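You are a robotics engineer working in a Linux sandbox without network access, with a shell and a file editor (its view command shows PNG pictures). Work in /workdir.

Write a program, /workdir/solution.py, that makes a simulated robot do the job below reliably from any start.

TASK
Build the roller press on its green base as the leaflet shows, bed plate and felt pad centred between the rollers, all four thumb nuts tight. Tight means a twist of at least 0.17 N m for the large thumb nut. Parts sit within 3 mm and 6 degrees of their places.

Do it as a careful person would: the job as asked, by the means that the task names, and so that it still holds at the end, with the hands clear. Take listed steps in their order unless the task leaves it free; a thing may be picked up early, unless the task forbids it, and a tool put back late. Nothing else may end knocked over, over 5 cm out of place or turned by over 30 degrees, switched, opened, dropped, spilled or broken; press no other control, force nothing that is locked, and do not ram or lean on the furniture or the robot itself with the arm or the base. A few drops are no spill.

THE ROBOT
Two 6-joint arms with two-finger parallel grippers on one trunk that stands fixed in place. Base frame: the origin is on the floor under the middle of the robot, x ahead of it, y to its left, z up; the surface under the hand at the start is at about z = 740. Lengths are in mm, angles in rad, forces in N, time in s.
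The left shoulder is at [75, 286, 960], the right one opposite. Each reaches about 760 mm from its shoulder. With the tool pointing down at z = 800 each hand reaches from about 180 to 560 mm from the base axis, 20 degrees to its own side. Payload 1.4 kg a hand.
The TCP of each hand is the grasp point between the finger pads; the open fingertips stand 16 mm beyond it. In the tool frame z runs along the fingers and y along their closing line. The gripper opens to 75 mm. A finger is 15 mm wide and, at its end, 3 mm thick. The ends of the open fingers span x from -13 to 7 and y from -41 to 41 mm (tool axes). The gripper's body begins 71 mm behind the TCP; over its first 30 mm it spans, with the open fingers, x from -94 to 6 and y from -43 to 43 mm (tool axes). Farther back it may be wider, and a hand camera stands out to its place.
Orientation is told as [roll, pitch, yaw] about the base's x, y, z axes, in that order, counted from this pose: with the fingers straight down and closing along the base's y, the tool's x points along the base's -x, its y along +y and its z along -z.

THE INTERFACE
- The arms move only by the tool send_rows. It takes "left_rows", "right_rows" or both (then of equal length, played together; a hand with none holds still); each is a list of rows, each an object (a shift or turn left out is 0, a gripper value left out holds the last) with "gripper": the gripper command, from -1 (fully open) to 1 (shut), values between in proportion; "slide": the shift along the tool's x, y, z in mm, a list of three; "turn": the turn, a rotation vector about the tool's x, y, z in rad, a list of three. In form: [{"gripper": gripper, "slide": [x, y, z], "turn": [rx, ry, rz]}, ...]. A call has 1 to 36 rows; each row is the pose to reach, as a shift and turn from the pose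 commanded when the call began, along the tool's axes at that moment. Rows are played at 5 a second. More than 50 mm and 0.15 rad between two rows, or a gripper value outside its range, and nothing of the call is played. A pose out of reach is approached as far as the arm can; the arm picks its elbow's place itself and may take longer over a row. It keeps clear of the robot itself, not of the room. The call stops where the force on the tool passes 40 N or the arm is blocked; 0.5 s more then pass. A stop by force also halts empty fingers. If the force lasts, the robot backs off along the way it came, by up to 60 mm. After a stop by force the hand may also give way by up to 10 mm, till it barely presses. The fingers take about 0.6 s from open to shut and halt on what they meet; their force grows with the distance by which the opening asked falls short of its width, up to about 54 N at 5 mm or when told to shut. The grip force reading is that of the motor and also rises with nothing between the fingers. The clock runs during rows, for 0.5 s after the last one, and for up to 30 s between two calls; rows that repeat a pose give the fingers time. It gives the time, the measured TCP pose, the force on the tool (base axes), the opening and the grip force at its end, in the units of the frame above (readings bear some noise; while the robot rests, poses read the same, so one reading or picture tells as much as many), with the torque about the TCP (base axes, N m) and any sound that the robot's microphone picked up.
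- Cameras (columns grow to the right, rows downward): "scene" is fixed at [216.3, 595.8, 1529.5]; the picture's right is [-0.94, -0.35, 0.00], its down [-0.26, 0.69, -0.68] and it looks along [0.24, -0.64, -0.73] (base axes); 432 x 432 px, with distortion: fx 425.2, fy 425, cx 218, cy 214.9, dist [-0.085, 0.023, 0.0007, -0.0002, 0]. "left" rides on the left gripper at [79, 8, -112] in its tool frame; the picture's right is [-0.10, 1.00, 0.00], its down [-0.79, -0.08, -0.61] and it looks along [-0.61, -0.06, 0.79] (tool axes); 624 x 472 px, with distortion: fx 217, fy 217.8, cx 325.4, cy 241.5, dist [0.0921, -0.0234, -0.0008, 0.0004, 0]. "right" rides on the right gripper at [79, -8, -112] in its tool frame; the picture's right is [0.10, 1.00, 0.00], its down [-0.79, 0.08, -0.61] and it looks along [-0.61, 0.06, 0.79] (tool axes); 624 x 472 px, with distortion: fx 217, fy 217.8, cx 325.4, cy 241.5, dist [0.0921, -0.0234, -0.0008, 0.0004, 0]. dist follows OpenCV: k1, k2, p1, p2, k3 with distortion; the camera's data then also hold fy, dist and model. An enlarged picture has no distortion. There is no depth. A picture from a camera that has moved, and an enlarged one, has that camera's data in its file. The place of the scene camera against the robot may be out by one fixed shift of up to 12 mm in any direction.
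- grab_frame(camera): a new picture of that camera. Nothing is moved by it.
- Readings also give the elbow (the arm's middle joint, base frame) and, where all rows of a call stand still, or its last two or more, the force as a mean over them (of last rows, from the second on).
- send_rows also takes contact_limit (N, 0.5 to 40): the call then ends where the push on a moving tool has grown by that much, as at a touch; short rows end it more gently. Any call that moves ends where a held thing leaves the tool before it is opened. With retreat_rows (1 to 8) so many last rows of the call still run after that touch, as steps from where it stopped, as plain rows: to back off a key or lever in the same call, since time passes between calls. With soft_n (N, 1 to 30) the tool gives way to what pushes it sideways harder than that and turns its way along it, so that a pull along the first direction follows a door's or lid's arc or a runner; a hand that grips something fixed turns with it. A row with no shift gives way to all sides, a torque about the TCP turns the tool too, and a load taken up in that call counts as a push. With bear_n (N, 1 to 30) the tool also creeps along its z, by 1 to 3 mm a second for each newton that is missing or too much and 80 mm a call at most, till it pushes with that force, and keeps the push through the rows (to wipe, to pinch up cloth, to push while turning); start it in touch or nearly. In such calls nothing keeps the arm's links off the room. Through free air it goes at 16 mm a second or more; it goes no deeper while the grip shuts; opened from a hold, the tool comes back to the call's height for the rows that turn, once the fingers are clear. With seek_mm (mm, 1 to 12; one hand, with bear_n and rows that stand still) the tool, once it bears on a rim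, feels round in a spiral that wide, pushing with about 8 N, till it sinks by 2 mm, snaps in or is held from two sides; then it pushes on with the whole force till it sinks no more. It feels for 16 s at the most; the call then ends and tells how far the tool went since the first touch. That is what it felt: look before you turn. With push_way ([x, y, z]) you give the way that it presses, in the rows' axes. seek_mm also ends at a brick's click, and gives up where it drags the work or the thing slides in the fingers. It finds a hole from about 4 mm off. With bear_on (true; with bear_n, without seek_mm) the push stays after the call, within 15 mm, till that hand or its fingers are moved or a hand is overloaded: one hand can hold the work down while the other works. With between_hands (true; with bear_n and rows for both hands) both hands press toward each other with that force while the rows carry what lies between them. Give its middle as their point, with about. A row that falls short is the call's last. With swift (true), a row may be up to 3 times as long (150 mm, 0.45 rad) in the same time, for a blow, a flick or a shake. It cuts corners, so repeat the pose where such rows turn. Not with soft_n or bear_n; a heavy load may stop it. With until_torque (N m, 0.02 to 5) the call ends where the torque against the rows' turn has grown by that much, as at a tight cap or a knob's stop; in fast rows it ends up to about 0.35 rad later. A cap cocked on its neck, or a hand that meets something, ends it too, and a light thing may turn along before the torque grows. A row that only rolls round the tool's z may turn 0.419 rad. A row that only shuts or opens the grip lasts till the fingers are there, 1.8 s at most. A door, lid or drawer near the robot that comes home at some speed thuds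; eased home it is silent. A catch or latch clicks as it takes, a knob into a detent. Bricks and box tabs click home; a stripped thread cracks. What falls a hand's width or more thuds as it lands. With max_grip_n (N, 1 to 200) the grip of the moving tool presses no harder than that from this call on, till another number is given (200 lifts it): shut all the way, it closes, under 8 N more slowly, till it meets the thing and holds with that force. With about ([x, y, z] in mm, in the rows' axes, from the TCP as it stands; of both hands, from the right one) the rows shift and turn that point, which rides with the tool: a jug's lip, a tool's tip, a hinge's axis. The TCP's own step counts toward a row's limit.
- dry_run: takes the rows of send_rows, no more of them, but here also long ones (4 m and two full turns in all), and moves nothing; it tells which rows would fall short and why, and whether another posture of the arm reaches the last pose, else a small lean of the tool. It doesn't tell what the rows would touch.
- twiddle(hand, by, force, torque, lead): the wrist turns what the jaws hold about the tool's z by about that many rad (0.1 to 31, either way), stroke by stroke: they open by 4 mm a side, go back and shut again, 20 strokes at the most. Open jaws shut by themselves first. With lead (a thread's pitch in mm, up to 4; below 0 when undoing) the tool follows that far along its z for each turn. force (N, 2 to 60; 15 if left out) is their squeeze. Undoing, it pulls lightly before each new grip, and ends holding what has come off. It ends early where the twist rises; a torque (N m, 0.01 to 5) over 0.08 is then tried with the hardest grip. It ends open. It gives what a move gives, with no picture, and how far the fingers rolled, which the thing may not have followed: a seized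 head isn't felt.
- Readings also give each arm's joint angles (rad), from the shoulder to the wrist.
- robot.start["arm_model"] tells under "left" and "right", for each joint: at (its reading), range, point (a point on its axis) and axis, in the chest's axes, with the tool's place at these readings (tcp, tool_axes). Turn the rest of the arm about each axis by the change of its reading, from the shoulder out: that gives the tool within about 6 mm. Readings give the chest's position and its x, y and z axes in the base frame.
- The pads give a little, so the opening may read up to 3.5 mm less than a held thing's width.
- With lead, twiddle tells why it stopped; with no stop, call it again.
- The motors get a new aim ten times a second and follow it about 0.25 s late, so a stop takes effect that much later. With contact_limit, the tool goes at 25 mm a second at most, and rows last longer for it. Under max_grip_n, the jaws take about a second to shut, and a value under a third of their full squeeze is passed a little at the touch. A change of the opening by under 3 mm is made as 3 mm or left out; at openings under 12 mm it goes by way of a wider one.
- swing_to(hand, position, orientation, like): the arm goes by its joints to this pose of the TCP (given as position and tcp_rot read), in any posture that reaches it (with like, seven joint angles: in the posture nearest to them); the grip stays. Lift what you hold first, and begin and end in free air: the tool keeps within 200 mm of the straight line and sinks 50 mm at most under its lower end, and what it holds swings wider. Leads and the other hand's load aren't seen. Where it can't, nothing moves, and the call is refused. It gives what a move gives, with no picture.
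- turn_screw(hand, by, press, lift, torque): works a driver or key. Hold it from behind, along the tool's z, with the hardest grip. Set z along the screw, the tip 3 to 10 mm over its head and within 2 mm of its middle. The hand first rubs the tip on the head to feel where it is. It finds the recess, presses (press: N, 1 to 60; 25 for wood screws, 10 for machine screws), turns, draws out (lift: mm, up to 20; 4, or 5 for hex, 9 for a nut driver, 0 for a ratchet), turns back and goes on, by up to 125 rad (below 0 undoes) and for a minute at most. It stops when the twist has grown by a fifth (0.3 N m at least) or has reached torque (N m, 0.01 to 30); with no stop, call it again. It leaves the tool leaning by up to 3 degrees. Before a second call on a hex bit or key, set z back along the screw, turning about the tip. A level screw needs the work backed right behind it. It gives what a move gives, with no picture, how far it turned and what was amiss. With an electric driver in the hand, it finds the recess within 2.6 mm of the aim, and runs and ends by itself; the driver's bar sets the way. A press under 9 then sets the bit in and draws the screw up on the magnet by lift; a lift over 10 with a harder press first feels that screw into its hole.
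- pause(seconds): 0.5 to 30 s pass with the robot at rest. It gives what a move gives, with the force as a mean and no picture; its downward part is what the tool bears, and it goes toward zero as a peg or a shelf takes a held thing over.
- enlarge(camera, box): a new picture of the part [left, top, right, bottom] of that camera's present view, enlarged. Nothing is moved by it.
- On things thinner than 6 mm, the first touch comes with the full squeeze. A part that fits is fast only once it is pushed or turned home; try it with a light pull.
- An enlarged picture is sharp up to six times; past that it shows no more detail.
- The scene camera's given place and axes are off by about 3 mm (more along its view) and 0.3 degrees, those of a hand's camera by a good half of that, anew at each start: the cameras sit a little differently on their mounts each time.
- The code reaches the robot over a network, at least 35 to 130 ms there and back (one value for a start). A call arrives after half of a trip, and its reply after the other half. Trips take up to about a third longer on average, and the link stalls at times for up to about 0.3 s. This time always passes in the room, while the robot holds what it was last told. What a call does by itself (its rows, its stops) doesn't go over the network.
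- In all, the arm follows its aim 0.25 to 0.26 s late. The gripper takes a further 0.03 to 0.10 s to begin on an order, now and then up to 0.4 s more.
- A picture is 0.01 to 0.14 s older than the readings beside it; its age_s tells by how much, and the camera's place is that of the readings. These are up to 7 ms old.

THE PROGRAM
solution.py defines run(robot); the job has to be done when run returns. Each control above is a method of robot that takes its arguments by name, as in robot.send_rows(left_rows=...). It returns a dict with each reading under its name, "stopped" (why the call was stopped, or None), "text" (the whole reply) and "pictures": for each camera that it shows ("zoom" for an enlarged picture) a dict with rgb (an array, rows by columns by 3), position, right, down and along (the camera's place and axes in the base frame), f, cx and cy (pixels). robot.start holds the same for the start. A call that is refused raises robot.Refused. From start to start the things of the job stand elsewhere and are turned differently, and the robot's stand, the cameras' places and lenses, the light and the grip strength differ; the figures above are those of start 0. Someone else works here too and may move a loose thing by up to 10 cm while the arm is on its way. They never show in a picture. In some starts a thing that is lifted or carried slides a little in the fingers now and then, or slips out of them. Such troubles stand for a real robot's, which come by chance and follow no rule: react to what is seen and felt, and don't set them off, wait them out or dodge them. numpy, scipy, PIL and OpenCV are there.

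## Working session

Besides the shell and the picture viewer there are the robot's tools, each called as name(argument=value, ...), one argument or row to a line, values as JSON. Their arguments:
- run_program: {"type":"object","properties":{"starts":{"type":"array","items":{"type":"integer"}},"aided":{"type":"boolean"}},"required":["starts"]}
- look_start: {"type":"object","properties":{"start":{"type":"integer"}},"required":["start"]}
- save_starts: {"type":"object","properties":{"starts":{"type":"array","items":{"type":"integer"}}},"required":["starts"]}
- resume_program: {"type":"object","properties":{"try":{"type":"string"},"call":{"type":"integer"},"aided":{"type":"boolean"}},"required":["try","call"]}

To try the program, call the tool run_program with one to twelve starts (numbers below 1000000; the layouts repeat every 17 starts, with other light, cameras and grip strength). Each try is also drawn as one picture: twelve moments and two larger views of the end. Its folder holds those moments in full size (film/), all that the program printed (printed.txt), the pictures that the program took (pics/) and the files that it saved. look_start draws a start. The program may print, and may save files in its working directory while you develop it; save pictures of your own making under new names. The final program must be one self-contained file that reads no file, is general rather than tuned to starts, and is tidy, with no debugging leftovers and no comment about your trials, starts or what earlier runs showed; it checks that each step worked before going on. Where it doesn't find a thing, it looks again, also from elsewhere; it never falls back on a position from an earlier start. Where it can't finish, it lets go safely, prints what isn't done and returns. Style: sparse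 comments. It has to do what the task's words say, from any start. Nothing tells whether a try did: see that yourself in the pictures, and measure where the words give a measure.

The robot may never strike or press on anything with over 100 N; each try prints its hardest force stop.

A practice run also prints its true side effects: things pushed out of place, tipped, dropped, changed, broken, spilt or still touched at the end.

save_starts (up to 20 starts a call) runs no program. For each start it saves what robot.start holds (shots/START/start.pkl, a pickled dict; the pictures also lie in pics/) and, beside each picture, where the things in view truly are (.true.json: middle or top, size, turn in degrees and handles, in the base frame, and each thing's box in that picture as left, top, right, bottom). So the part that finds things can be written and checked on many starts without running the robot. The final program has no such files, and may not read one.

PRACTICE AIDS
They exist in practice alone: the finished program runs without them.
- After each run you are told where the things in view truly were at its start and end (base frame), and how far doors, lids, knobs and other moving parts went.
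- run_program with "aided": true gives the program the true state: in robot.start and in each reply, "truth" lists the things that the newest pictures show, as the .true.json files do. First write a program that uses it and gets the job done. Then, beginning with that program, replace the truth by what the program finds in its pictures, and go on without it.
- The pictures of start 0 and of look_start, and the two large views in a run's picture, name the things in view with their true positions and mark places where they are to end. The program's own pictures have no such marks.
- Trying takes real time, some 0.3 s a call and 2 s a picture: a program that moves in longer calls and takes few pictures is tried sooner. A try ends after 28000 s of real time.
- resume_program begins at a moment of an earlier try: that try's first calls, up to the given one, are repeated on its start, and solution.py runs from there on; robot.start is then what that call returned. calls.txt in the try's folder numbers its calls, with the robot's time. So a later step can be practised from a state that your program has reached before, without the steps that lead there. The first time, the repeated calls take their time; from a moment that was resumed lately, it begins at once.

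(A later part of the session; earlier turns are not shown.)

```bash
cd /workdir; cat src/h_builder.py
```

```text
# ---------------------------------------------------------------- the work

# How far above its seat a part meets its guides, if these are not the studs, and how finely it is set down.
ENTRY = {DRIVE: 21, PLAIN: 13, PLATE: 6, FELT: 0}
SLOP = {DRIVE: (2, .7), PLAIN: (2, .7), PLATE: (.5, 1), FELT: (.5, .5)}


class Builder:
    def __init__(self, robot):
        self.robot, self.arms = robot, [Arm(robot, name) for name in ('left', 'right')]
        self.base = Thing(BASE, shift(500, 50, BOARD) @ turn(Z, PI / 2))
        self.bench = Bench([self.base], self.base.pose, np.array([900., 900]))
        self.built, self.missing, self.last_seen = {}, [kind for kind, _ in STEPS], []
        self.turned, self.tight, self.base_lost = {}, set(), False

    # Moving

    def travel(self, arm, goal, grip=None, **options):
        for other in self.arms:
            if other is not arm and np.abs(other.q - other.parked()).max() > 0.15:
                self.drive(other, other.parked(), hold=0)
        self.drive(arm, goal, grip, **options)

    def drive(self, arm, goal, grip=None, **options):
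        if arm.unsure:
            arm.swing(arm.ease())
        arm.bias = BIAS
        reason = arm.glide(arm.route(goal.clip(LOW + 0.04, HIGH - 0.04), self.bench, grip), grip=grip, **options)
        if reason:
            raise Trouble(f'the {arm.name} arm did not get there: {reason}')

    def look_at(self, points, distance):
        """Brings a camera over these points; gives its arm, if either can."""
        for arm in sorted(self.arms, key=lambda a: a.side * (30 - points[:, Y].mean())):
            for q in arm.vantages(points, self.bench, distance)[:1]:
                self.travel(arm, q, 75)
                return arm

    # Looking

    def find_base(self):
        pose = spot_base(lambda points: scene_view(self.robot, points))
        for x, y in itertools.product((480, 380), (50, 200, -100)):
            if pose is None:
                arm = self.look_at(np.array([[x, y, BOARD]]), 380)
                pose = arm and spot_base(arm.look)
        if pose is None:
            raise Trouble('the base is nowhere to be seen')
        self.move_base(pose @ turn(Z, PI * (pose[:2, X] @ self.base.pose[:2, X] < 0)))
        self.base_lost = False

    def move_base(self, pose):
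        self.base.pose = shift(*pose[:2, 3], BOARD) @ turn(Z, heading(pose))
        for part, seat in self.built.items():
            part.pose = self.base.pose @ seat

    def calibrate(self):
        """Learns the faults of the arms from sights of the base."""
        sights = []
        for arm in self.arms:
            seen = 0
            for q in calibration_poses(arm, self.base.pose, 14):
                self.travel(arm, q, hold=3)
                view = arm.look(carry(self.base.pose, BASE_CORNERS), margin=40 if seen < 2 else 12)
                reach, roll, keep = ((0.22, 0.2, 6), (0.15, 0.2, 6), (0.15, 0.04, 3), (0.07, 0.04, 3))[min(seen, 3)]
                fit = max((Fit([view], BASE.shape, T) for T in sweep(view, BASE.shape, self.base.pose, reach * view.f, roll, keep=keep)),
                          key=lambda f: f.score, default=None)
                if fit and fit.score > 0.62:
                    sights.append(sight(arm, view, fit))
                    self.base.pose, misses = calibrate(self.arms, self.base.pose, sights)
                    seen += 1
                note('    calib', arm.name, fit and fit.score)
                if seen == 9:
                    break
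            if seen < 6:
                raise Trouble(f'the {arm.name} camera does not make out the base')
        note(' misses', misses.max(), self.base.pose[:3, 3], heading(self.base.pose))

    def lookouts(self):
        offsets = [(60, 100), (-130, 100), (-130, 320), (40, 320)]
        return [self.base.pose[:3, 3] + [x, side * y, 0] for side in (-1, 1) for x, y in offsets]

    def survey(self):
        """Finds the board and all parts."""
        views, places = {arm: [] for arm in self.arms}, self.lookouts()
        for place in places:
            arm = self.look_at(place[None], 370)
            if arm:
                views[arm].append(arm.look())
        votes = 0
        for arm, mine in views.items():
            arm.wood = wood_colour(mine, self.base.pose)
            for view in mine:
                view.wood = arm.wood
                votes += wood_votes(view, self.base.pose)
        self.bench.board, self.bench.half = board_outline(votes)
        self.search(places[::-1])

    def search(self, places):
        """Looks for the missing parts: at these places, where there are hints, then all over the table."""
        bench, hints, visits = self.bench, [], []
        P = grid(BOARD, 90).reshape(-1, 3)
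        rest = sorted(P[bench.inward(P) > -55], key=lambda p: norm(p - places[0]))
        places, rest = [(p[None], None) for p in places], [(p[None], None) for p in self.lookouts()] + [(p[None], p) for p in rest]
        while self.missing:
            open_hints = [(rating, t) for rating, t in hints if t.kind in self.missing
                          and sum(norm(t.pose[:3, 3] - p) < 25 for p in visits) < 2
                          and min(u.gap(t.kind, t.pose, 3) for u in bench.things) > -4]
            if places:
                points, blind = places.pop(0)
            elif open_hints:
                thing = max(open_hints, key=lambda h: h[0])[1]
                points, blind = carry(thing.pose, thing.kind.corners), thing.pose[:3, 3]
                visits.append(blind)
            elif rest:
                points, blind = rest.pop(0)
            else:
                return note(' NOT FOUND', [kind.name for kind in self.missing])
            note('  look', points.mean(0), blind is not None, [k.name[:7] for k in self.missing[:5]], len(self.missing))
            arm = self.look_at(points, 340 if blind is None else 290)
            if arm:
                scan(arm.look(), lambda points: arm.look(points, detail=2.2), bench, self.missing, hints, blind)

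    def refit(self, arm, part):
        """Fits a part that should lie where it was last seen."""
        kind = part.kind
        view = arm.look(carry(part.pose, kind.corners * (1 + 12 / kind.half)), detail=1.3 * kind.detail)
        view = view.coarser(1.3 * kind.detail * norm(part.pose[:3, 3] - view.eye) / view.f)
        others = blockers(view, [t for t in self.bench.things if t is not part])
        fit = settle(view, part, others, 10)
        rating = judge(view, kind, fit.pose, others)[0]
        show(view, kind, fit, others, 'refit')
        note('   refit', fit.score, rating, (fit.pose - part.pose)[:3, 3], to_vector(inv(part.pose) @ fit.pose)[3:])
        return fit.pose if max(rating, fit.score - 0.2) > LIKELY else None

    def inspect(self, arm, skew=0.):
        """Fits the held part where it sits in the fingers."""
        kind, T = arm.held.kind, arm.tool() @ arm.held.pose
        view = arm.look(carry(T, kind.corners * (1 + 8 / kind.half)), detail=1.5 * kind.detail)
        view = view.coarser(1.5 * kind.detail * norm(T[:3, 3] - view.eye) / view.f)
        tool = arm.tool()
        T, pivot = tool @ arm.held.pose, tool @ shift(*PADS)
        doubt = np.array([0.3 + 5 * abs(skew), 0.5, 0.3, 0.012, 0.02, 0.012 + 0.2 * abs(skew)])
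        fit = Fit([view], kind.shape, T, doubt, about=pivot)
        slid = pivot @ turn(Y, np.linspace(-0.3, 0.3, 13)) @ inv(pivot) @ T
        for U in search(view, kind.shape, [*slid, *spun(T, np.linspace(0, -skew, 5), pads(tool))], 7, keep=3):
            other = Fit([view], kind.shape, U, doubt * [6, 2, 6, 1, 4, 1], guess=T, about=pivot)
            fit = other if other.score > fit.score + 0.05 else fit
        show(view, kind, fit, (), 'held')
        note('   held', fit.score, *np.split(to_vector(inv(T) @ fit.pose), 2), arm.width)
        if fit.score > 0.45:
            arm.held.pose = inv(tool) @ fit.pose

    def sight_base(self, arm, part=None):
        """Where the base is, as this hand sees it from here, and that view."""
        B = self.base.pose
        view = arm.look(carry(B, BASE_CORNERS))
        others = blockers(view, [t for t in self.bench.things if t is not self.base] + [part] * bool(part))
        for poses, reach, doubt in (([B], 7, [2, 2, 1.5, .005, .005, .008]),
                                    (spun(B, np.linspace(-.2, .2, 11)), 40, [30, 30, 1.5, .005, .005, .2])):
            fit = max((Fit([view], BASE.shape, T, doubt, others, guess=B)
                       for T in search(view, BASE.shape, poses, reach, others, 2) + [B]), key=lambda f: f.score)
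            show(view, BASE, fit, others, 'base')
            note('   base', fit.score, *np.split(to_vector(inv(B) @ fit.pose), 2))
            if fit.score > 0.5:
                if norm(carry(fit.pose, BASE.corners) - carry(B, BASE.corners), axis=1).max() > 6:
                    self.move_base(fit.pose)
                return fit.pose, view
        self.base_lost = True
        raise Trouble('the base is not where it was')

    # Handling

    def take_off(self, part):
        """Takes a part off the bench's list; its stand stays."""
        self.bench.things.remove(part)
        kind, p = part.kind, part.pose[:3, 3]
        if kind in PROPPED and 1 < p[Z] - BOARD - kind.half[Z] < 14:
            stand = PROPPED[kind]
            self.bench.things.append(Thing(stand, shift(*p[:2], BOARD + stand.half[Z]) @ turn(Z, heading(part.pose))))

    def lose(self, part):
        self.missing.append(part.kind)
        self.last_seen.append(np.r_[part.pose[:2, 3], BOARD])

    def pick(self, arm, part, grasp, width, opening, skew):
        kind = part.kind

        def tool():
            return spun(part.pose @ grasp, skew, pads(part.pose @ grasp))

        self.travel(arm, arm.solve(lifted(tool(), HOVER)), opening)
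        pose = self.refit(arm, part)
        if pose is None:
            self.take_off(part)
            self.lose(part)
            raise Trouble(f'the {kind.name} is not where it was')
        part.pose = pose
        T, tip = tool(), np.array([0, 0, 12.])
        above = carry(pose, kind.cloud[:, :3])[:, Z].max() - carry(T, hand_points(opening))[:, Z].min() + 4
        across = np.clip((opening - width) / 8, 0.4, 1.5)
        arm.glide(arm.solve(lifted(T, np.array([HOVER - 10, above]))), step=20)
        arm.align(lifted(T, above), tip, [across, 1.5, 3, .03, .03, .02], heading(T, Y))
        arm.line(T, step=12)
        arm.align(T, tip, [2, 2, 1.2, .04, .04, .04], tries=3)
        arm.grip(0, max_grip_n=kind.squeeze)
        note('   gripped', arm.width, arm.get('gripper_force'), *np.split(to_vector(inv(T) @ arm.tool()), 2))
        self.take_off(part)
        if not -4 < arm.width - width < 3 + 25 * abs(skew):
            arm.grip(opening)
            self.lose(part)
            raise Trouble(f'the fingers missed the {kind.name}')
        held = inv(grasp)
        held[[X, Z], 3] = (inv(arm.tool()) @ T @ held)[[X, Z], 3]
        arm.held, arm.load, arm.pinch = Thing(kind, held), kind.mass, min(arm.width, width)
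        arm.line(raised(arm.tool(), HOVER), step=20)
        self.inspect(arm, skew)

    def release(self, arm, part, opening, height):
        part.pose, part.flat = arm.tool() @ arm.held.pose, True
        arm.held, arm.load = None, 0.
        self.bench.things.append(part)
        arm.grip(opening)
        T = arm.tool()
        arm.glide(arm.solve(raised(T, np.linspace(0, height, 6)[1:])), step=16)

    def set_down(self, arm, part, T, opening):
        """Lowers the tool to a pose at which the held part stands on the board, and lets go."""
        arm.line(T, step=12)
        arm.align(T, arm.held.pose[:3, 3], [5, 5, 1, .03, .03, .2], tries=3)
        level = T @ arm.held.pose
        self.release(arm, part, opening, HOVER)
        part.pose = shift(*(part.pose - level)[:2, 3], self.bench.sunk(part.kind, level)) @ level

    def put(self, arm, part, stop, choice):
        """Sets the held part down on the board."""
        place = stop.pose @ part.kind.twins[stop.twins[choice]]
        self.travel(arm, arm.solve(raised(place @ inv(arm.held.pose), HOVER)))
        self.inspect(arm)
        self.set_down(arm, part, place @ inv(arm.held.pose), stop.openings[choice])

    def mount(self, arm, part, stop, choice, seat):
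        """Brings the held part to its seat on the base."""
        kind, seat = part.kind, seat @ part.kind.twins[stop.twins[choice]]
        top = STUD_TOP + kind.half[Z] - seat[Z, 3]
        entry, bottom = max(ENTRY.get(kind, top), stop.drop), np.r_[0, 0, -kind.half[Z]] @ seat[:3, :3]
        slop = np.array([.45, .45, 2.5, .015, .015, 0.5 if kind in (SPACER, NUT) else .01])

        def tool(height):
            return raised(B @ seat, height) @ inv(arm.held.pose)

        def height():
            return carry(inv(B) @ arm.tool() @ arm.held.pose, bottom)[Z] + kind.half[Z] - seat[Z, 3]

        def off():
            return to_vector(inv(B @ seat) @ arm.tool() @ arm.held.pose)[:2]

        def enter(aside):
            dip = jacobian(chain(arm.q + arm.faults[0]), carry(inv(arm.foot) @ arm.tool(), point))[:3, 1]
            sight = unit((carry(arm.tool(), point) - arm.camera()[:3, 3])[:2])
            over = shift(*(4 * dip[:2] / dip[Z] + aside * sight)) @ tool(entry + 4)
            miss = arm.align(over, point, slop)
            check(self, arm, part, 'aligned')
            goal = max(entry - 9, stop.drop)
            arm.nudge(np.array([0, (goal - height()) / dip[Z], 0, 0, 0, 0]))
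            note('   entered', miss, height() - entry, off())
            if goal + 3 < height() > entry - 5:
                self.wiggle(arm, shift(*aside * sight) @ tool(height() - 7), point, kind not in (SPACER, NUT))
                note('   WIGGLED', height() - entry, off())
            while height() < goal + 6 and goal > stop.drop:
                goal = max(goal - (12 if height() > entry - 7 else 32), stop.drop)
                arm.line(tool(goal), step=14)
                if height() > goal + 6:
                    self.wiggle(arm, tool(max(goal - 2, height() - 12)), point, kind not in (SPACER, NUT))
                    arm.line(tool(goal), step=14)
                    note('   WIGGLED again', goal, height(), off())
            return height() < stop.drop + min(6, entry - stop.drop - 2)

        B = self.base.pose
        self.travel(arm, arm.solve(tool(top + 22)))
        for aside in (0, 2, -2, 0, 4, -4):
            arm.line(tool(top + 6), step=12)
            self.inspect(arm)
            B, _ = self.sight_base(arm, Thing(kind, arm.tool() @ arm.held.pose))
            point = carry(arm.held.pose, bottom)
            if entry < top or norm(off()) > 6:
                arm.line(tool(top + 6), step=12)
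                arm.align(tool(top + 6), point, 2.5 * slop, tries=2)
                arm.line(tool(entry + 4 * (entry > stop.drop)), step=12)
            if entry == stop.drop or enter(aside):
                break
        else:
            raise Trouble(f'the {kind.name} does not go to its seat')
< truncated lines 294-342 >
... arm is None:
                raise Trouble('no sight of the plate')
            B, view = self.sight_base(arm)
            for part in sheets[::-1]:
                place = self.measure(arm, part, view, B)
                if place is None:
                    raise Trouble(f'the {part.kind.name} is not to be made out')
                part.pose = self.base.pose @ place
                note('  sheet', place[:3, 3], np.sin(heading(place)))
                check(self, arm, part, 'centre')
            astray = [t for t in sheets if norm((t.pose - self.base.pose)[:2, 3]) > 1.7 + 0.15 * attempt
                      or abs(np.sin(heading(t.pose) - heading(self.base.pose))) > 0.07]
            if not astray:
                return
            self.adjust(astray[0])
        raise Trouble('the plate and the felt are not centred')

    def adjust(self, part):
        """Shifts a sheet that lies on the press to the middle, by what was measured."""
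        kind, top = part.kind, STUD_TOP + 15 - self.built[part][Z, 3]
        start = Stop(self.arms, self.bench, part, part.pose, np.linspace(0, top, 5))
        cost, moves = cheapest(start, [start], [], kind.risks)
        note(' adjust', cost, describe(moves))
        if not moves:
            raise Trouble(f'no way to shift the {kind.name}')
        arm, _, choice = moves[0][:3]
        opening, width = start.openings[choice], start.widths[choice]
        place, G = (inv(self.base.pose) @ T for T in (part.pose, start.tools[choice]))
        seat = shift(0, 0, place[Z, 3]) @ turn(Z, PI * (place[X, X] < 0))
        if kind is FELT:
            G = raised(G, place[Z, 3] - kind.half[Z] - carry(G, hand_points(width))[:, Z].min())
        self.travel(arm, arm.solve(raised(self.base.pose @ G, top)), opening)
        B, tip = self.sight_base(arm)[0], np.array([0, 0, 12.])
        arm.glide(arm.solve(raised(B @ G, np.linspace(top, 0, 6))), step=16)
        for _ in range(4):
            arm.align(B @ G, tip, [1.5, 1, .6, .03, .03, .02], heading(B), 5)
            arm.grip(0, max_grip_n=kind.squeeze)
            note('   gripped', arm.width, *np.split(to_vector(inv(B @ G) @ arm.tool()), 2))
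            if -3 < arm.width - width < 0.8:
                held = inv(G) @ place
                held[[X, Z], 3] = (inv(arm.tool()) @ B @ place)[[X, Z], 3]
                arm.load = kind.mass
                T = raised(B @ seat @ inv(held), 1.5)
                arm.line(T)
                arm.align(T, held[:3, 3], np.r_[SLOP[kind], 1, .02, .02, .02], heading(B))
                note('   moved', *np.split(to_vector(inv(B @ seat) @ arm.tool() @ held), 2))
                break
            G = raised(G, 1.7 * np.sign(arm.width - width))
            arm.grip(opening)
        arm.load, part.pose = 0., self.base.pose @ seat
        arm.grip(opening)
        arm.glide(arm.solve(raised(arm.tool(), np.linspace(0, top, 6)[1:])), step=16)

    def convey(self, parts, goals):
        """Takes one of these parts the cheapest way to one of its goals. Gives the last move, which is still to be ended."""
        kind = parts[0].kind
        for relayed in (False, True):
            cost, moves, part = min((plan(self.arms, self.bench, t, goals(t), relayed) + (t,) for t in parts), key=lambda p: p[0])
            if cost < GOOD.get(kind, 6):
                break
        note(' plan', cost, part.pose[:3, 3], describe(moves))
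        if not moves:
            self.fetch(parts)
            raise Trouble(f'the {kind.name} lay awkwardly')
        for arm, start, taking, stop, leaving in moves:
            part.pose = part.pose @ kind.twins[start.twins[taking]]
            self.pick(arm, part, *start.pinch(taking))
            if stop is moves[-1][3]:
                return arm, part, stop, leaving
            self.put(arm, part, stop, leaving)

    def fetch(self, parts):
        """Takes one of these parts any way it can and lays it in the open."""
        cost, arm, pinch, part = min((odd_grasp(self.arms, self.bench, t) + (t,) for t in parts), key=lambda g: g[0])
        if arm is None:
            return self.shove(parts[RNG.integers(len(parts))])
        note(' fetch', cost, arm.name, pinch[1:], np.degrees(np.arccos(-(part.pose @ pinch[0])[Z, Z])), arm.solve(part.pose @ pinch[0])[2])
        self.pick(arm, part, *pinch)
        self.lay_down(arm)

    def shove(self, part):
        """Pushes a part that can't be taken to where it is nearer."""
        arm, T, way = shove_way(self.arms, self.bench, part)
        if arm is None or part.kind in PROPPED:
            raise Trouble(f'no way to take the {part.kind.name}')
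        note(' shove', arm.name, way, T[:3, 3], np.degrees(np.arccos(-T[Z, Z])), arm.solve(T))
        self.travel(arm, arm.solve(raised(T, 25)), 0)
        pose = self.refit(arm, part)
        if pose is not None:
            T = shift(*(pose - part.pose)[:2, 3]) @ T
        arm.line(raised(T, 4), step=12)
        arm.align(T, FINGER[0, 0] * AXES[Z], [2, 2, 1, .05, .05, .05], tries=4)
        for k in (1, 2, 3):
            arm.line(shift(*way * k / 3) @ T, step=10)
            note('   shoved', (arm.tool() - shift(*way * k / 3) @ T)[:3, 3])
        self.take_off(part)
        part.pose = shift(*0.8 * way) @ part.pose
        self.lose(part)

    def deliver(self, kind, seat):
        """Takes a loose part of this kind to a seat."""
        loose = [t for t in self.bench.things if t.kind is kind and t not in self.built]
        if not loose:
            self.last_seen = self.lookouts()
            raise Trouble(f'no {kind.name} is to be found')
        arm, part, stop, choice = self.convey(loose, lambda t: seat_stops(self.arms, self.bench, t, self.base.pose, seat))
        self.mount(arm, part, stop, choice, seat)
        self.verify(arm, part, seat)

    def tighten(self, nut):
        """Runs a nut down stroke by stroke and pulls it tight."""
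        nut.pose = self.base.pose @ self.built[nut]
        arm, tools = strokes(self.arms, self.bench, nut)
        if arm is None:
            raise Trouble('no room to turn a nut')
        if self.turned.setdefault(nut, 0.) > 30 and nut in self.tight:
            tools = tools[max(0, len(tools) // 2 - 4):][:9]
        at, own = len(tools) // 2, inv(self.base.pose) @ tools
        self.travel(arm, arm.solve(raised(tools[at], 35)), 40)
        tools = self.sight_base(arm)[0] @ own
        note(' strokes', arm.name, STROKE_STEP * (len(tools) - 1), round(np.degrees(np.arccos(-tools[0, Z, Z]))))
        stopped, limit = False, self.turned[nut] + 60
        arm.line(raised(tools[at], 3), step=12)
        while self.turned[nut] < limit:
            lift = 3 * max(0, 1 - self.turned[nut] / 33)
            arm.glide(arm.solve(raised(tools[max(at - 1, 0)::-1], lift + 0.5)), step=110, swift=True, hold=1)
            if stopped and self.pull_tight(arm, tools[:5]):
                arm.line(raised(arm.tool(), 40), step=16)
                check(self, arm, nut, 'tight')
                return self.tight.add(nut)
            arm.grip(0, max_grip_n=40)
            if abs(arm.width - 22.5) > 2.5:
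                raise Trouble('the fingers missed a nut')
            arm.load = -0.25 * (self.turned[nut] < 3)
            stopped = arm.glide(arm.solve(raised(tools[1:], lift - 0.5)), step=90, swift=True, hold=1, until_torque=0.18)
            arm.load = 0.
            at = np.abs(to_vector(inv(tools) @ arm.tool())[:, 3:]).sum(1).argmin()
            self.turned[nut] += STROKE_STEP * max(at, 2)
            note('    stroke', self.turned[nut], arm.width, (arm.tool() - tools[at])[:3, 3], arm.get('torque'))
            arm.grip(40)
        raise Trouble('a nut does not get tight')

    def pull_tight(self, arm, tools):
        """Turns a nut on till the fingers slip, and tells whether the twist was enough."""
        for squeeze in (40, 200):
            arm.grip(0, max_grip_n=squeeze)
            arm.glide(arm.solve(tools[1:]), step=25, hold=3)
            twist = arm.get('torque')[Z]
            note('    pull', squeeze, arm.get('torque'), ((arm.aim - arm.ease()) * 1000).round())
            arm.grip(40)
            arm.glide(arm.solve(tools[-2::-1]))
            if not 0.2 < twist < 0.34:
                break
        return twist > 0.28

    def draw_near(self):
        """Slides the base nearer with both hands, if it stands far off."""
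        goal = site(self.arms, self.bench, self.base)
        note(' site', goal is not None and (goal - self.base.pose)[:2, 3])
        if goal is None:
            return
        reserved = sweeping(self.base, goal)
        for part in in_the_way(self.bench, self.base, goal):
            self.put(*self.convey([part], lambda t: resting_stops(self.arms, self.bench, t, t.kind.rests[:1], reserved)))
        B, grips = self.base.pose, {arm: wall_grip(arm, self.bench, self.base, goal) for arm in self.arms}
        if any(G is None for G in grips.values()):
            return
        for arm, G in grips.items():
            (self.drive if arm.side < 0 else self.travel)(arm, arm.solve(raised(B @ G, 80)), 28)
            T = self.sight_base(arm)[0] @ G
            arm.glide(arm.solve(raised(T, np.array([60, 40, 22]))), step=20)
            arm.align(raised(T, 22), [0, 0, 12.], [1.5, 1.5, 3, .03, .03, .03], tries=3)
            arm.line(T, step=12)
            arm.grip(0, max_grip_n=200)
            if abs(arm.width - 9.6) > 3:
                raise Trouble('the fingers missed the wall of the base')
            grips[arm] = inv(B) @ arm.tool()

        def lead(poses, load):
            aims = {}
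            for arm, G in grips.items():
                arm.load, q = load, arm.solve(poses @ G)
                aims[arm] = (q + arm.droop(q) + LAG * np.tanh((q[-1] - arm.q) / 0.005))[np.r_[:len(q), -1, -1]]
            perform(aims)
            return between(*(arm.tool() @ inv(G) for arm, G in grips.items()), 0.5)

        now = lead(raised(B, np.linspace(0, 5, 4)), 0.9)
        now = lead(raised(between(B, goal, np.linspace(0, 1, 22)), 5), 0.9)
        self.move_base(now)
        lead(raised(self.base.pose, np.zeros(2)), 0.)
        perform({arm: [arm.ease()] * 3 for arm in grips}, 28, 1)
        for arm in grips:
            arm.line(raised(arm.tool(), 80), step=20)
        self.drive(arm, arm.parked())
        arm = self.look_at(carry(self.base.pose, BASE_CORNERS), 300)
        self.move_base(self.sight_base(arm)[0])
        note(' slid', (self.base.pose - B)[:2, 3])

    def free_hands(self):
        """Gets the hands clear and empty."""
        for arm in self.arms:
            if arm.held and not arm.pinch:
                self.lose(Thing(arm.held.kind, arm.tool() @ arm.held.pose))
                arm.held = None
            if not arm.held:
                arm.load = 0.
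                arm.grip(max(arm.width + 6, 16))
            T = arm.tool()
            rise = BOARD + STUD_TOP + 50 - carry(T, hand_points(arm.width))[:, Z].min()
            if rise > 5:
                arm.glide(arm.solve(raised(T, np.linspace(0, rise, 8)[1:])), step=20)
            arm.unsure = True
        for arm in self.arms:
            if arm.held:
                self.lay_down(arm)

    def recover(self):
        """Frees the hands after a trouble, and finds what has gone astray."""
        self.free_hands()
        if self.base_lost:
            self.find_base()
        if self.last_seen:
            places, self.last_seen = self.last_seen, []
            self.search(places)

    def lay_down(self, arm):
        """Puts the held part on a free spot, on the side that is now lowest."""
        kind, now = arm.held.kind, arm.tool() @ arm.held.pose
        ups = (np.array(kind.rests)[:, None] @ kind.twins)[..., Z, :3].reshape(-1, 3)
        up = now[:3, :3] @ ups[(ups @ now[Z, :3]).argmax()]
        now = to_pose(np.r_[0, 0, 0, np.cross(up, AXES[Z]) * np.arccos(min(up[Z], 1)) / max(norm(up[:2]), 1e-9)]) @ now
        low = min((carry(now, kind.cloud[:, :3])[:, Z] - kind.cloud[:, 3]).min(),
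                  carry(now @ inv(arm.held.pose), hand_points(arm.width + 12))[:, Z].min() - 1)
        spots = free_spots(self.bench, arm.held, self.bench.things) or [np.array([380, 250 * arm.side, BOARD])]
        P = np.array([shift(*(spot + [0, 0, now[Z, 3] - low + 0.5])) @ turn(Z, yaw) @ frame(now[:3, :3])
                      for spot in spots for yaw in np.arange(12) * PI / 6])
        T = P @ inv(arm.held.pose)
        gaps = np.minimum(clearance(T, 75, self.bench.things), np.min([t.gap(kind, P, 3) for t in self.bench.things], 0))
        cost = sum(strain(arm, U) + cramp(arm, U) for U in (T, raised(T, HOVER)))
        T = T[(cost + np.maximum(20 - gaps, 0)).argmin()]
        self.travel(arm, arm.solve(raised(T, HOVER)))
        self.set_down(arm, Thing(kind, now), T, min(arm.width + 12, 75))

    def persist(self, step, *arguments, tries=8):
        """Does a step, and again after a trouble."""
        for attempt in range(tries):
            note('STEP', step.__name__, getattr(arguments[0], 'name', '') if arguments else '', max(a.reply['clock'] for a in self.arms))
            try:
                if attempt:
                    self.recover()
                return step(*arguments)
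            except (Trouble, self.robot.Refused) as trouble:
                note(' TROUBLE', trouble)
                if attempt == tries - 1:
                    raise Trouble(trouble) from None

    def prepare(self):
        for arm in self.arms:
            arm.swing(arm.parked())
        self.bench.clutter = 90
        for step in (self.find_base, self.calibrate, self.survey):
            self.persist(step, tries=3)
        self.bench.clutter = 0

    def build(self):
        if not self.built:
            try:
                self.persist(self.draw_near, tries=4)
            except Trouble:
                self.recover()
        flip = turn(Z, PI * (self.base.pose[X, Y] < 0))
        for kind, seat in STEPS[len(self.built):]:
            self.persist(self.deliver, kind, flip @ seat)
            if kind in (PLATE, FELT, PLAIN):
                self.persist(self.centre, tries=4)
            if kind is NUT:
                self.persist(self.tighten, list(self.built)[-1], tries=4)
        for nut in list(self.built)[-4:]:
            self.persist(self.tighten, nut, tries=4)
        self.persist(self.centre, tries=4)

    def withdraw(self):
        self.free_hands()
        for arm in self.arms:
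            self.drive(arm, arm.parked())

    def report(self, trouble):
        left = [kind.name for kind, _ in STEPS[len(self.built):]]
        print(f'Stopped: {trouble}. Not mounted: {", ".join(left) or "nothing"}. Nuts not tight: {4 - len(self.tight)}.')


def run(robot):
    builder = Builder(robot)
    try:
        builder.prepare()
        builder.build()
        print('The press is built.')
    except (Trouble, robot.Refused) as trouble:
        builder.report(trouble)
    for _ in range(3):
        with suppress(Trouble, robot.Refused):
            return builder.withdraw()
```

```bash
cd /workdir; sed -n 290,345p src/h_builder.py; cat src/e_arm.py
```

```text
            if entry == stop.drop or enter(aside):
                break
        else:
            raise Trouble(f'the {kind.name} does not go to its seat')
        if kind in SLOP:
            arm.align(tool(max(stop.drop, 2)), point, np.r_[SLOP[kind], 1.5, .02, .02, .02], heading(B))
        note('   seated', height() - stop.drop, off(), ((arm.aim - arm.ease()) * 1000).round())
        self.release(arm, part, stop.openings[choice], top + 15 - stop.drop)
        part.pose = raised(self.base.pose @ seat, THREAD * (kind is NUT))
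        check(self, arm, part, 'released')

    def wiggle(self, arm, T, point, twist):
        """Leads the held part round in a widening spiral about a pose that lies beyond what it rests on."""
        t = np.linspace(0, 6 * PI, 37)[1:]
        r = np.minimum(1 + t / 4.5, 4)
        path = shift(r * np.cos(t), r * np.sin(t)) @ spun(T, 0.025 * twist * np.sin(2.4 * t), carry(T, point))
        arm.glide(arm.solve(path), step=3.2)

    def measure(self, arm, part, view, B):
        """The pose on the base of a part that sits near its seat, or None if the view doesn't tell."""
        kind, T = part.kind, B @ inv(self.base.pose) @ part.pose
        others = [(t.kind.shape, B @ inv(self.base.pose) @ t.pose, 0.3) for t in (self.base, *self.built) if t is not part]
        doubt = [8, 8, .05, .001, .001, .1] if kind in (PLATE, FELT) else [1.5, 1.5, 1.5, .03, .03, .03]
        fit = max((Fit([view], kind.shape, U, doubt, others, guess=T) for U in [T] + search(view, kind.shape, [T], 8, others, 2)),
                  key=lambda f: f.score)
        show(view, kind, fit, others, 'verify')
        note('   measure', fit.score, fit.count, *np.split(to_vector(inv(T) @ fit.pose), 2))
        return inv(B) @ fit.pose if fit.score > 0.45 and fit.count > 15 else None

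    def verify(self, arm, part, seat):
        """Makes sure that a part sits on the base."""
        kind, meant, place = part.kind, inv(self.base.pose) @ part.pose, None
        for attempt in range(3):
            if attempt:
                arm = self.look_at(carry(part.pose, kind.corners), 240) or arm
            B, view = self.sight_base(arm)
            place = self.measure(arm, part, view, B)
            if place is not None and norm((place - meant)[:3, 3]) < (15 if kind in (PLATE, FELT) else 3):
                self.built[part] = seat
                return
        if place is None:
            self.bench.things.remove(part)
            self.lose(part)
        else:
            part.pose = self.base.pose @ place
        raise Trouble(f'the {kind.name} is not in its place')

    def centre(self):
        """Measures the plate and the felt from above and shifts them till both lie in the middle."""
        sheets = [t for t in self.built if t.kind in (PLATE, FELT)]
        for attempt in range(6):
            arm = self.look_at(carry(self.base.pose, np.array([(x, y, 63) for x in (-95, -60, 60, 95) for y in (-20, 0, 20)])), 260)
            if arm is None:
                raise Trouble('no sight of the plate')
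            B, view = self.sight_base(arm)
            for part in sheets[::-1]:
# ---------------------------------------------------------------- the arms

# Faults of an arm: joint offsets, sag, play, the camera's seat and the foot's seat.
FAULTS = np.array([[0] * 6, [0, .6e-3, .8e-3, 5e-3, 11e-3, 0], [-3e-3, -1.2e-3, -.5e-3, -.5e-3, -1.5e-3, -1.1e-3],
                   [0] * 6, [0, 0, 0, 0, -.013, 0]])
FAULT_DOUBT = np.array([[.06] * 6, [1e-5, 1e-3, 1e-3, 3e-3, 5e-3, 1e-5], [1e-3] * 6,
                        [2, 2, 2, .005, .005, .005], [3, 3, 10, .008, .008, .002]])


LAG, BIAS = np.array([5, 20, 15, 12, 13.5, 10]) / 1000, np.array([0, 0, -2, -2, 0, 0]) / 1000
RNG = np.random.default_rng(0)
STICKING, RUN_UP = np.array([[2.2, 3.5, 4.5, 2.5, 2.2, 2], [6, 0, 0, 8, 9, 9]]) / 1000
STIFFNESS = np.array([80, 80, 80, 11, 11, 10.])
SHELF = Shape().box([-200, -435, 765], [168, 435, 868])
CAMERA_POINTS = np.vstack([np.linspace((20, 0, -124), (98, y, z), 4) for y in (-12, 12) for z in (-108, -134)])


def picture_pose(picture):
    u, _, v = np.linalg.svd(np.array([picture[k] for k in ('right', 'down', 'along')]).T)
    return frame(u @ v, picture['position'])


def enlarged(robot, camera, pose, points=None, margin=8, most=6):
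    """A picture that holds these points."""
    lens = robot.start['pictures'][camera]
    size = np.array(lens['rgb'].shape[1::-1])
    middle, half = size / 2, size / 2
    if points is not None:
        C = carry(inv(pose), points)
        xy = C[:, :2] / np.maximum(C[:, 2:], 10)
        r2 = np.minimum((xy * xy).sum(1, keepdims=True), 3)
        bent = xy * (1 + lens['dist'][0] * r2 + lens['dist'][1] * r2 * r2)
        uv = np.clip(bent * lens['f'] + [lens['cx'], lens['cy']], 0, size)
        half = size / 2 * np.clip(((np.ptp(uv, axis=0) + 2 * margin) / size).max(), 1 / most, 1)
        middle = np.clip((uv.min(0) + uv.max(0)) / 2, half, size - half)
    return robot.enlarge(camera=camera, box=np.r_[middle - half, middle + half].round().astype(int).tolist())['pictures']['zoom']


def scene_view(robot, points=None):
    picture = enlarged(robot, 'scene', picture_pose(robot.start['pictures']['scene']), points)
    return View(picture, picture_pose(picture))


class Arm:
    def __init__(self, robot, name):
        self.robot, self.name, self.side = robot, name, 1 if name == 'left' else -1
        points = np.array(robot.start['arm_model'][name]['point']) + robot.start['chest position']
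        self.foot = shift(points[0, X], points[0, Y], points[1, Z])
        self.faults, self.way, self.aim = FAULTS.copy(), np.zeros(6), None
        self.load, self.unsure, self.held, self.pinch, self.wood = 0., True, None, 0., None
        self.lag, self.bias, self.q = LAG, BIAS, np.zeros(6)
        self.note(robot.start)
        self.mount = inv(self.read_pose()) @ picture_pose(robot.start['pictures'][name])
        self.aim = self.q

    def get(self, key):
        return self.reply[f'{self.name}_{key}']

    def read_pose(self):
        return frame(Rotation.from_euler('xyz', self.get('tcp_rot')).as_matrix(), self.get('position')) @ DOWN

    def note(self, reply):
        self.reply, self.before = reply, self.q
        self.q, self.width = joints(inv(self.foot) @ self.read_pose()), self.get('gripper_width')
        if self.aim is not None:
            self.way = np.tanh((self.aim - self.q) / 0.003)

    def tool(self, q=None, way=None, faults=None):
        """Where the tool truly is at these readings."""
        q, way = (self.q, self.way) if q is None else (q, 0 if way is None else way)
        f = self.faults if faults is None else faults
        true = q + f[..., 0, :] + f[..., 1, :] * own_weight(q) + f[..., 2, :] * way
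        return self.foot @ to_pose(f[..., 4, :]) @ chain(true)[6]

    def camera(self, q=None, way=None, faults=None):
        f = self.faults if faults is None else faults
        return self.tool(q, way, f) @ to_pose(f[..., 3, :]) @ self.mount

    def solve(self, T, sag=True):
        """The readings at which the tool truly has this pose."""
        q = joints(inv(self.foot @ to_pose(self.faults[4])) @ T)
        stretched = q[..., 2] < 0.26
        q = q - self.faults[0] - (self.faults[1] * own_weight(q) if sag else 0)
        q[..., 2] = np.where(stretched, 0, q[..., 2])
        return q

    def parked(self):
        return self.solve(shift(270, 440 * self.side, 1010) @ turn(Z, 0.5 * self.side) @ turn(Y, -0.3) @ DOWN)

    def room(self, q, width):
        """How far these postures stay from the robot's own shelf and upper arm."""
        F = chain(q)
        P = carry(F[6], np.vstack([hand_points(width)[32:], CAMERA_POINTS]))
        upper = carry(inv(F[1]), P)
        upper[..., Z] -= np.clip(upper[..., Z], -70, 264)
        return np.minimum(SHELF.distance(P + self.foot[:3, 3]), norm(upper, axis=-1) - 45).min(-1)

    def allows(self, q, margin=0.05, width=75):
        ok = slack(q) > margin
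        ok[ok] = self.room(q[ok], width) > 100 * margin
        return ok

    def play(self, aims, grip=None, **options):
        return perform({self: aims}, grip, **options)

    def swing(self, q):
        """Goes to a posture by an absolute command, which makes the commanded pose known again."""
        T = self.foot @ chain(q)[6]
        with suppress(self.robot.Refused):
            reply = self.robot.swing_to(hand=self.name, position=T[:3, 3].tolist(), like=list(self.get('joint angles')),
                                        orientation=Rotation.from_matrix((T @ DOWN)[:3, :3]).as_euler('xyz').tolist())
            self.aim, self.unsure = q, bool(reply['stopped'])
            self.note(reply)
        note('  swing', self.name, self.unsure, (self.q - q) * 1000)

    def droop(self, q):
        """What the aims must have beyond the readings to carry the load."""
        F, at = chain(q), self.held.pose[:3, 3] if self.held else np.zeros(3)
        return self.bias + 9.81e-3 * self.load * jacobian(F, carry(F[6], at))[..., Z, :] / STIFFNESS

    def glide(self, path, step=38, hold=2, **options):
        """Follows a path of readings, starting and ending gently; the aims lead by the joints' friction."""
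        path = np.vstack([self.q, path])
        path = path[:1 + max(1, np.argmin(np.r_[slack(path[1:]) > 0, False]))].clip(LOW, HIGH)
        fine = np.vstack([np.linspace(a, b, 9)[:-1] for a, b in zip(path, path[1:])] + [path[-1]])
        T = chain(fine)[6]
        d = to_vector(inv(T[:-1]) @ T[1:])
        run = np.r_[0, np.cumsum(np.maximum(norm(d[:, :3], axis=1), norm(d[:, 3:], axis=1) * 290) / step + 1e-9)]
        n = int(np.ceil(run[-1] + 1.2))
        pace = np.minimum(1, np.minimum(0.5 + 0.5 * np.arange(n), 0.3 + 0.4 * np.arange(n)[::-1]))
        while pace.sum() < run[-1]:
            pace = np.insert(pace, n // 2, 1)
        at = np.cumsum(pace) / pace.sum() * run[-1]
        aims, last, way = [], self.q, np.zeros(6)
        for q in np.array([np.interp(at, run, c) for c in fine.T]).T:
            moves = np.abs(q - last) > 0.0015
            way, last = np.where(moves, np.sign(q - last), way), np.where(moves, q, last)
            aims.append(q + self.lag * way + self.droop(q))
        return self.play(aims + [aims[-1]] * hold, **options)

    def line(self, T, start=None, **options):
        start = self.tool() if start is None else start
        return self.glide(self.solve(between(start, T, np.linspace(0, 1, 5)[1:])), **options)

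    def ease(self):
        """Aims at which no joint is about to move."""
        return self.q + self.droop(self.q)

    def grip(self, opening, **options):
        """Eases the arm, then moves the fingers."""
        self.play([self.ease()] * 3, opening, grip_row=1, **options)

    def nudge(self, change):
        """Moves some joints by small angles and leaves the others at ease."""
        way = np.sign(change)
        back = way * (self.lag + RUN_UP) * (np.abs(change) < 0.7 * RUN_UP)
        stuck = (np.abs(self.q - self.before) < 0.003) * (back == 0)
        lag = np.clip(stuck * way * (self.aim - self.ease()) - 0.5 * np.abs(change), self.lag, 2 * LAG)
        return self.play([self.ease() - back] * 2 * bool(back.any()) + [self.ease() + change + way * lag] * 2)

    def learn(self):
        """Learns the friction and the load of the joints that have just moved freely, from where they came to rest."""
        strain, moved = self.aim - self.ease(), self.q - self.before
        way = np.sign(moved) * (np.abs(moved) > 0.004) * (moved * strain > -0.4 * np.abs(moved) * LAG)
        excess = np.clip(way * strain - np.abs(way) * self.lag, -0.012, 0.012)
        self.bias, self.lag = self.bias + 0.45 * way * excess, np.clip(self.lag + 0.15 * excess, 0.6 * LAG, 1.6 * LAG)

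    def align(self, goal, point, slop, yaw=0., tries=9):
        """Brings the tool to a pose in small steps. slop: what may remain at a point of the tool, in axes turned by yaw."""
        subsets = np.array(list(itertools.product((0, 1), repeat=6)))
        weights = np.kron(np.eye(2), turn(Z, -yaw)[:3, :3]) / np.array(slop)[:, None]
        for k in range(tries + 1):
            self.learn()
            T = self.tool()
            miss = weights @ np.r_[carry(goal, point) - carry(T, point), to_vector(goal @ inv(T))[3:]]
            note('      align', (miss * slop * [1, 1, 1, 1000, 1000, 1000]).round(1), '%.1f' % norm(miss), ((self.aim - self.ease()) * 1000).round(), (self.bias * 1000).round())
            if norm(miss) < 1.4 + 0.12 * k or k == tries:
                return norm(miss)
            J = weights @ jacobian(chain(self.q + self.faults[0]), carry(inv(self.foot) @ T, point))
            A = J * subsets[:, None]
            steps = (np.linalg.pinv(A, 1e-6) @ miss) * subsets
            steps = np.where(np.abs(steps) < 0.0015, 0, steps)
            left = ((miss - steps @ J.T) ** 2).sum(1) + (steps != 0) @ ((J * STICKING) ** 2).sum(0)
            left[~steps.any(1)] = NEVER
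            note('         step', (steps[left.argmin()] * 1000).round(1))
            self.nudge(steps[left.argmin()])

    def route(self, goal, bench, width=None):
        """A path of readings to the goal that keeps the hand and what it holds well clear."""
        ends, width = np.array([self.q, goal]), max(self.width, width or 0)

        def gaps(T):
            gap = bench.clearance(T, width)
            if self.held:
                P = carry(T @ self.held.pose, self.held.kind.cloud[::4, :3])
                gap = np.min([gap, (P[..., Z] - bench.ground(P)).min(1)]
                             + [t.kind.shape.distance(carry(inv(t.pose), P)).min(1) for t in bench.things
                                if norm(P[:, 0] - t.pose[:3, 3], axis=1).min() < t.kind.radius + 2 * self.held.kind.radius + 30], 0)
            return gap

        least = gaps(self.tool(ends)) - 2
        for k in range(120):
            lift = RNG.uniform(0, min(0.7, 0.06 * k), (2, 1))
            vias = ends + lift * ([0, -0.8, -0.2, 0.5, 0, 0] + RNG.normal(0, 0.35, (2, 6)))
            vias = np.clip(vias + RNG.uniform(0, 0.4, (2, 1)) * (ends[::-1] - ends), LOW + 0.06, HIGH - 0.06)
            path = np.vstack([ends[0], vias, ends[1]])
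            q = np.vstack([np.linspace(a, b, int(np.abs(b - a).max() / 0.05) + 2) for a, b in zip(path, path[1:])])
            T = self.tool(q)
            away = norm(T[:, None, :3, 3] - T[[0, -1], :3, 3], axis=2)
            if self.allows(q[1:], 0.01, width).all() and (gaps(T) >= np.minimum(26, (least + 0.25 * away).min(1))).all():
                return path[1:]
        raise Trouble(f'no free way for the {self.name} arm')

    def look(self, points=None, margin=8, detail=9.):
        """A view that holds these points, with no more than so many pixels to the millimetre."""
        lens, pose = self.robot.start['pictures'][self.name], self.camera()
        most = 1 if points is None else np.clip(detail * norm(points.mean(0) - pose[:3, 3]) / lens['f'], 1, 6)
        picture = enlarged(self.robot, self.name, pose, points, margin, most)
        self.q = joints(inv(self.foot) @ picture_pose(picture) @ inv(self.mount))
        return View(picture, self.camera(), [(hand_shape(self.width), self.tool(), 1.5)], self.wood)

    def vantages(self, points, bench, distance):
        """Postures in which the camera has a free sight of some points, the nearest and steepest first."""
        n, middle = 6000, points.mean(0)
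        spot = turn(Y, RNG.uniform(-.35, .35, n)) @ turn(X, RNG.uniform(.4, .6, n))
        lean = RNG.uniform(0, 0.7, n)
        eye = (shift(*middle) @ turn(Z, RNG.uniform(-PI, PI, n)) @ turn(Y, lean) @ shift(0, 0, distance * RNG.uniform(.9, 1.1, n))
               @ turn(X, PI) @ turn(Z, RNG.uniform(-PI, PI, n)))
        T = eye @ inv(spot) @ inv(self.mount)
        q = self.solve(T)
        good = np.flatnonzero(self.allows(q, 0.15) & (T[:, Z, Z] < -0.4) & (q[:, 2] > 0.9))
        good = good[np.argsort(2 * lean[good] + np.abs(q[good] - self.q).max(1))][:150]
        good = good[bench.clearance(T[good], 75) > 28]
        hidden = hand_shape(75).hides(self.mount[:3, 3], carry(inv(T[good]), points).reshape(-1, 3), 4)
        hidden = hidden.reshape(-1, len(points))
        for thing in bench.things:
            if 0 < thing.kind.shape.distance(carry(inv(thing.pose), middle)) < 90:
                own = carry(inv(thing.pose), points)
                for row, place in zip(hidden, carry(inv(thing.pose), eye[good, :3, 3])):
                    row |= thing.kind.shape.hides(place, own)
        return q[good[np.argsort(hidden.sum(1), kind='stable')]]


def perform(aims, grip=None, grip_row=0, **options):
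    """Sends the arms' joint aims as rows. Gives the reason if they were not all played."""
    path = np.array([np.vstack([arm.aim, q]) for arm, q in aims.items()])
    T = chain(path)[6]
    d = to_vector(inv(T[:, :-1]) @ T[:, 1:])
    size = np.maximum(norm(d[..., :3], axis=2) / 47, norm(d[..., 3:], axis=2) / 0.142).max(0)
    parts = (size / (3 if options.get('swift') else 1) + 1).astype(int)
    aims = {arm: np.vstack([np.linspace(a, b, n + 1)[1:] for a, b, n in zip(q, q[1:], parts)])
            for arm, q in zip(aims, path)}
    for i in range(0, parts.sum(), 36):
        for arm, q in aims.items():
            rows = [{'slide': v[:3].tolist(), 'turn': v[3:].tolist()}
                    for v in to_vector(inv(chain(arm.aim)[6]) @ chain(q[i:i + 36])[6])]
            if grip is not None and i == 0:
                rows[parts[:grip_row].sum()]['gripper'] = float(np.clip(1 - grip / 37.5, -1, 1))
            options[arm.name + '_rows'] = rows
        reply = arm.robot.send_rows(**options)
        short = any('out of reach' in key for key in reply)
        if 'sound' in reply['text'] or 'hear' in reply['text']: note('  SOUND', [l for l in reply['text'].splitlines() if 'sound' in l or 'hear' in l])
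        reason = reply['stopped'] or short and 'a pose was out of reach'
        for arm, q in aims.items():
            arm.aim = q[i + len(rows) - 1]
            arm.note(reply)
            if reason:
                note('  STOPPED', reason[:70], arm.q, [l[-150:] for l in reply['text'].splitlines() if 'reach' in l])
                arm.aim, arm.unsure = arm.q, True
            if arm.held and (arm.width < arm.pinch - 4 or 'left the tool' in str(reason)):
                arm.pinch = 0.
                raise Trouble(f'the {arm.held.kind.name} slipped out of the fingers')
        if reason:
            return reason


def calibrate(arms, base, sights):
    """Fits the arms' faults and the base's place to the sights of the base. Gives the base's pose."""
    def misses(z):
        place = base @ shift(10 * z[:, 0], 10 * z[:, 1], 0) @ turn(Z, 0.05 * z[:, 2])
        out = [z]
        for k, arm in enumerate(arms):
            mine = [s[1:] for s in sights if s[0] is arm]
            if mine:
                q, way, seen, weight = (np.array(c) for c in zip(*mine))
                faults = FAULTS + FAULT_DOUBT * z[:, None, 3 + 30 * k:33 + 30 * k].reshape(-1, 1, 5, 6)
                e = to_vector(inv(arm.camera(q, way, faults) @ seen) @ place[:, None])
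                out.append((weight @ e[..., None]).reshape(len(z), -1))
        return np.hstack(out), place[0]

    z = np.concatenate([np.zeros(3)] + [((arm.faults - FAULTS) / FAULT_DOUBT).ravel() for arm in arms])
    for k in range(7):
        r, place = misses(np.vstack([z, z + 1e-4 * np.eye(len(z))]))
        J, trust = (r[1:] - r[0]).T / 1e-4, np.ones(r.shape[1])
        if k > 2:
            trust[len(z):] = np.repeat(1 / (1 + (r[0, len(z):].reshape(-1, 6) ** 2).sum(1) / 40), 6)
        z = z - np.linalg.solve(J.T @ (J * trust[:, None]), J.T @ (trust * r[0]))
    for k, arm in enumerate(arms):
        arm.faults = FAULTS + FAULT_DOUBT * z[3 + 30 * k:33 + 30 * k].reshape(5, 6)
    return place, norm(r[0, len(z):].reshape(-1, 6), axis=1)


def sight(arm, view, fit):
    spread = inv(fit.info + 1e-4 * np.eye(6)) + np.diag(np.square([.25, .25, .25, .0012, .0012, .0012]))
    return arm, arm.q, arm.way, inv(view.pose) @ fit.pose, np.linalg.cholesky(inv(spread)).T


def calibration_poses(arm, base, count):
    """Postures that show the base and tell most about the arm's faults, in the order of a short tour."""
    rng, n = np.random.default_rng(0), 12000
    spot = turn(Y, rng.uniform(-.35, .35, n)) @ turn(X, rng.uniform(.5, .62, n))
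    eye = (turn(Z, rng.uniform(-PI, PI, n)) @ turn(Y, rng.uniform(.15, .95, n)) @ shift(0, 0, rng.uniform(230, 340, n))
           @ turn(X, PI) @ turn(Z, rng.uniform(-PI, PI, n)))
    T = shift(*carry(base, [0, 0, 50])) @ eye @ inv(spot) @ inv(arm.mount)
    q, corners = arm.solve(T), carry(T, HAND_CORNERS)
    q = q[arm.allows(q, 0.15) & (corners[..., Z].min(1) > BOARD + 170) & (corners[..., X].min(1) > 170)
          & (arm.side * corners[..., Y].min(1) > -130) & (T[:, 2, 2] < -0.5) & (q[:, 2] > 1.15)][:300]
    nudged = FAULTS + FAULT_DOUBT * np.vstack([np.zeros(30), 1e-3 * np.eye(30)]).reshape(-1, 1, 5, 6)
    C = arm.camera(q, 0, nudged)
    J = np.moveaxis(to_vector(inv(base) @ C[1:] @ inv(C[0]) @ base) / 1e-3 / [.4, .4, .4, .002, .002, .002], 0, -1)
    info, tour = np.eye(30), [arm.q]
    for _ in range(count):
        gain = np.linalg.slogdet(np.eye(6) + J @ inv(info) @ np.swapaxes(J, 1, 2))[1]
        best = (gain - 0.6 * np.abs(q - tour[-1]).max(1)).argmax()
        info = info + J[best].T @ J[best]
        tour.append(q[best])
        q, J = np.delete(q, best, 0), np.delete(J, best, 0)
    return tour[1:]


BASE_CORNERS = np.array([(x, y, 0) for x in (-105, 105) for y in (-58, 58)] + [(x, y, STUD_TOP) for x, y in STUDS])
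```

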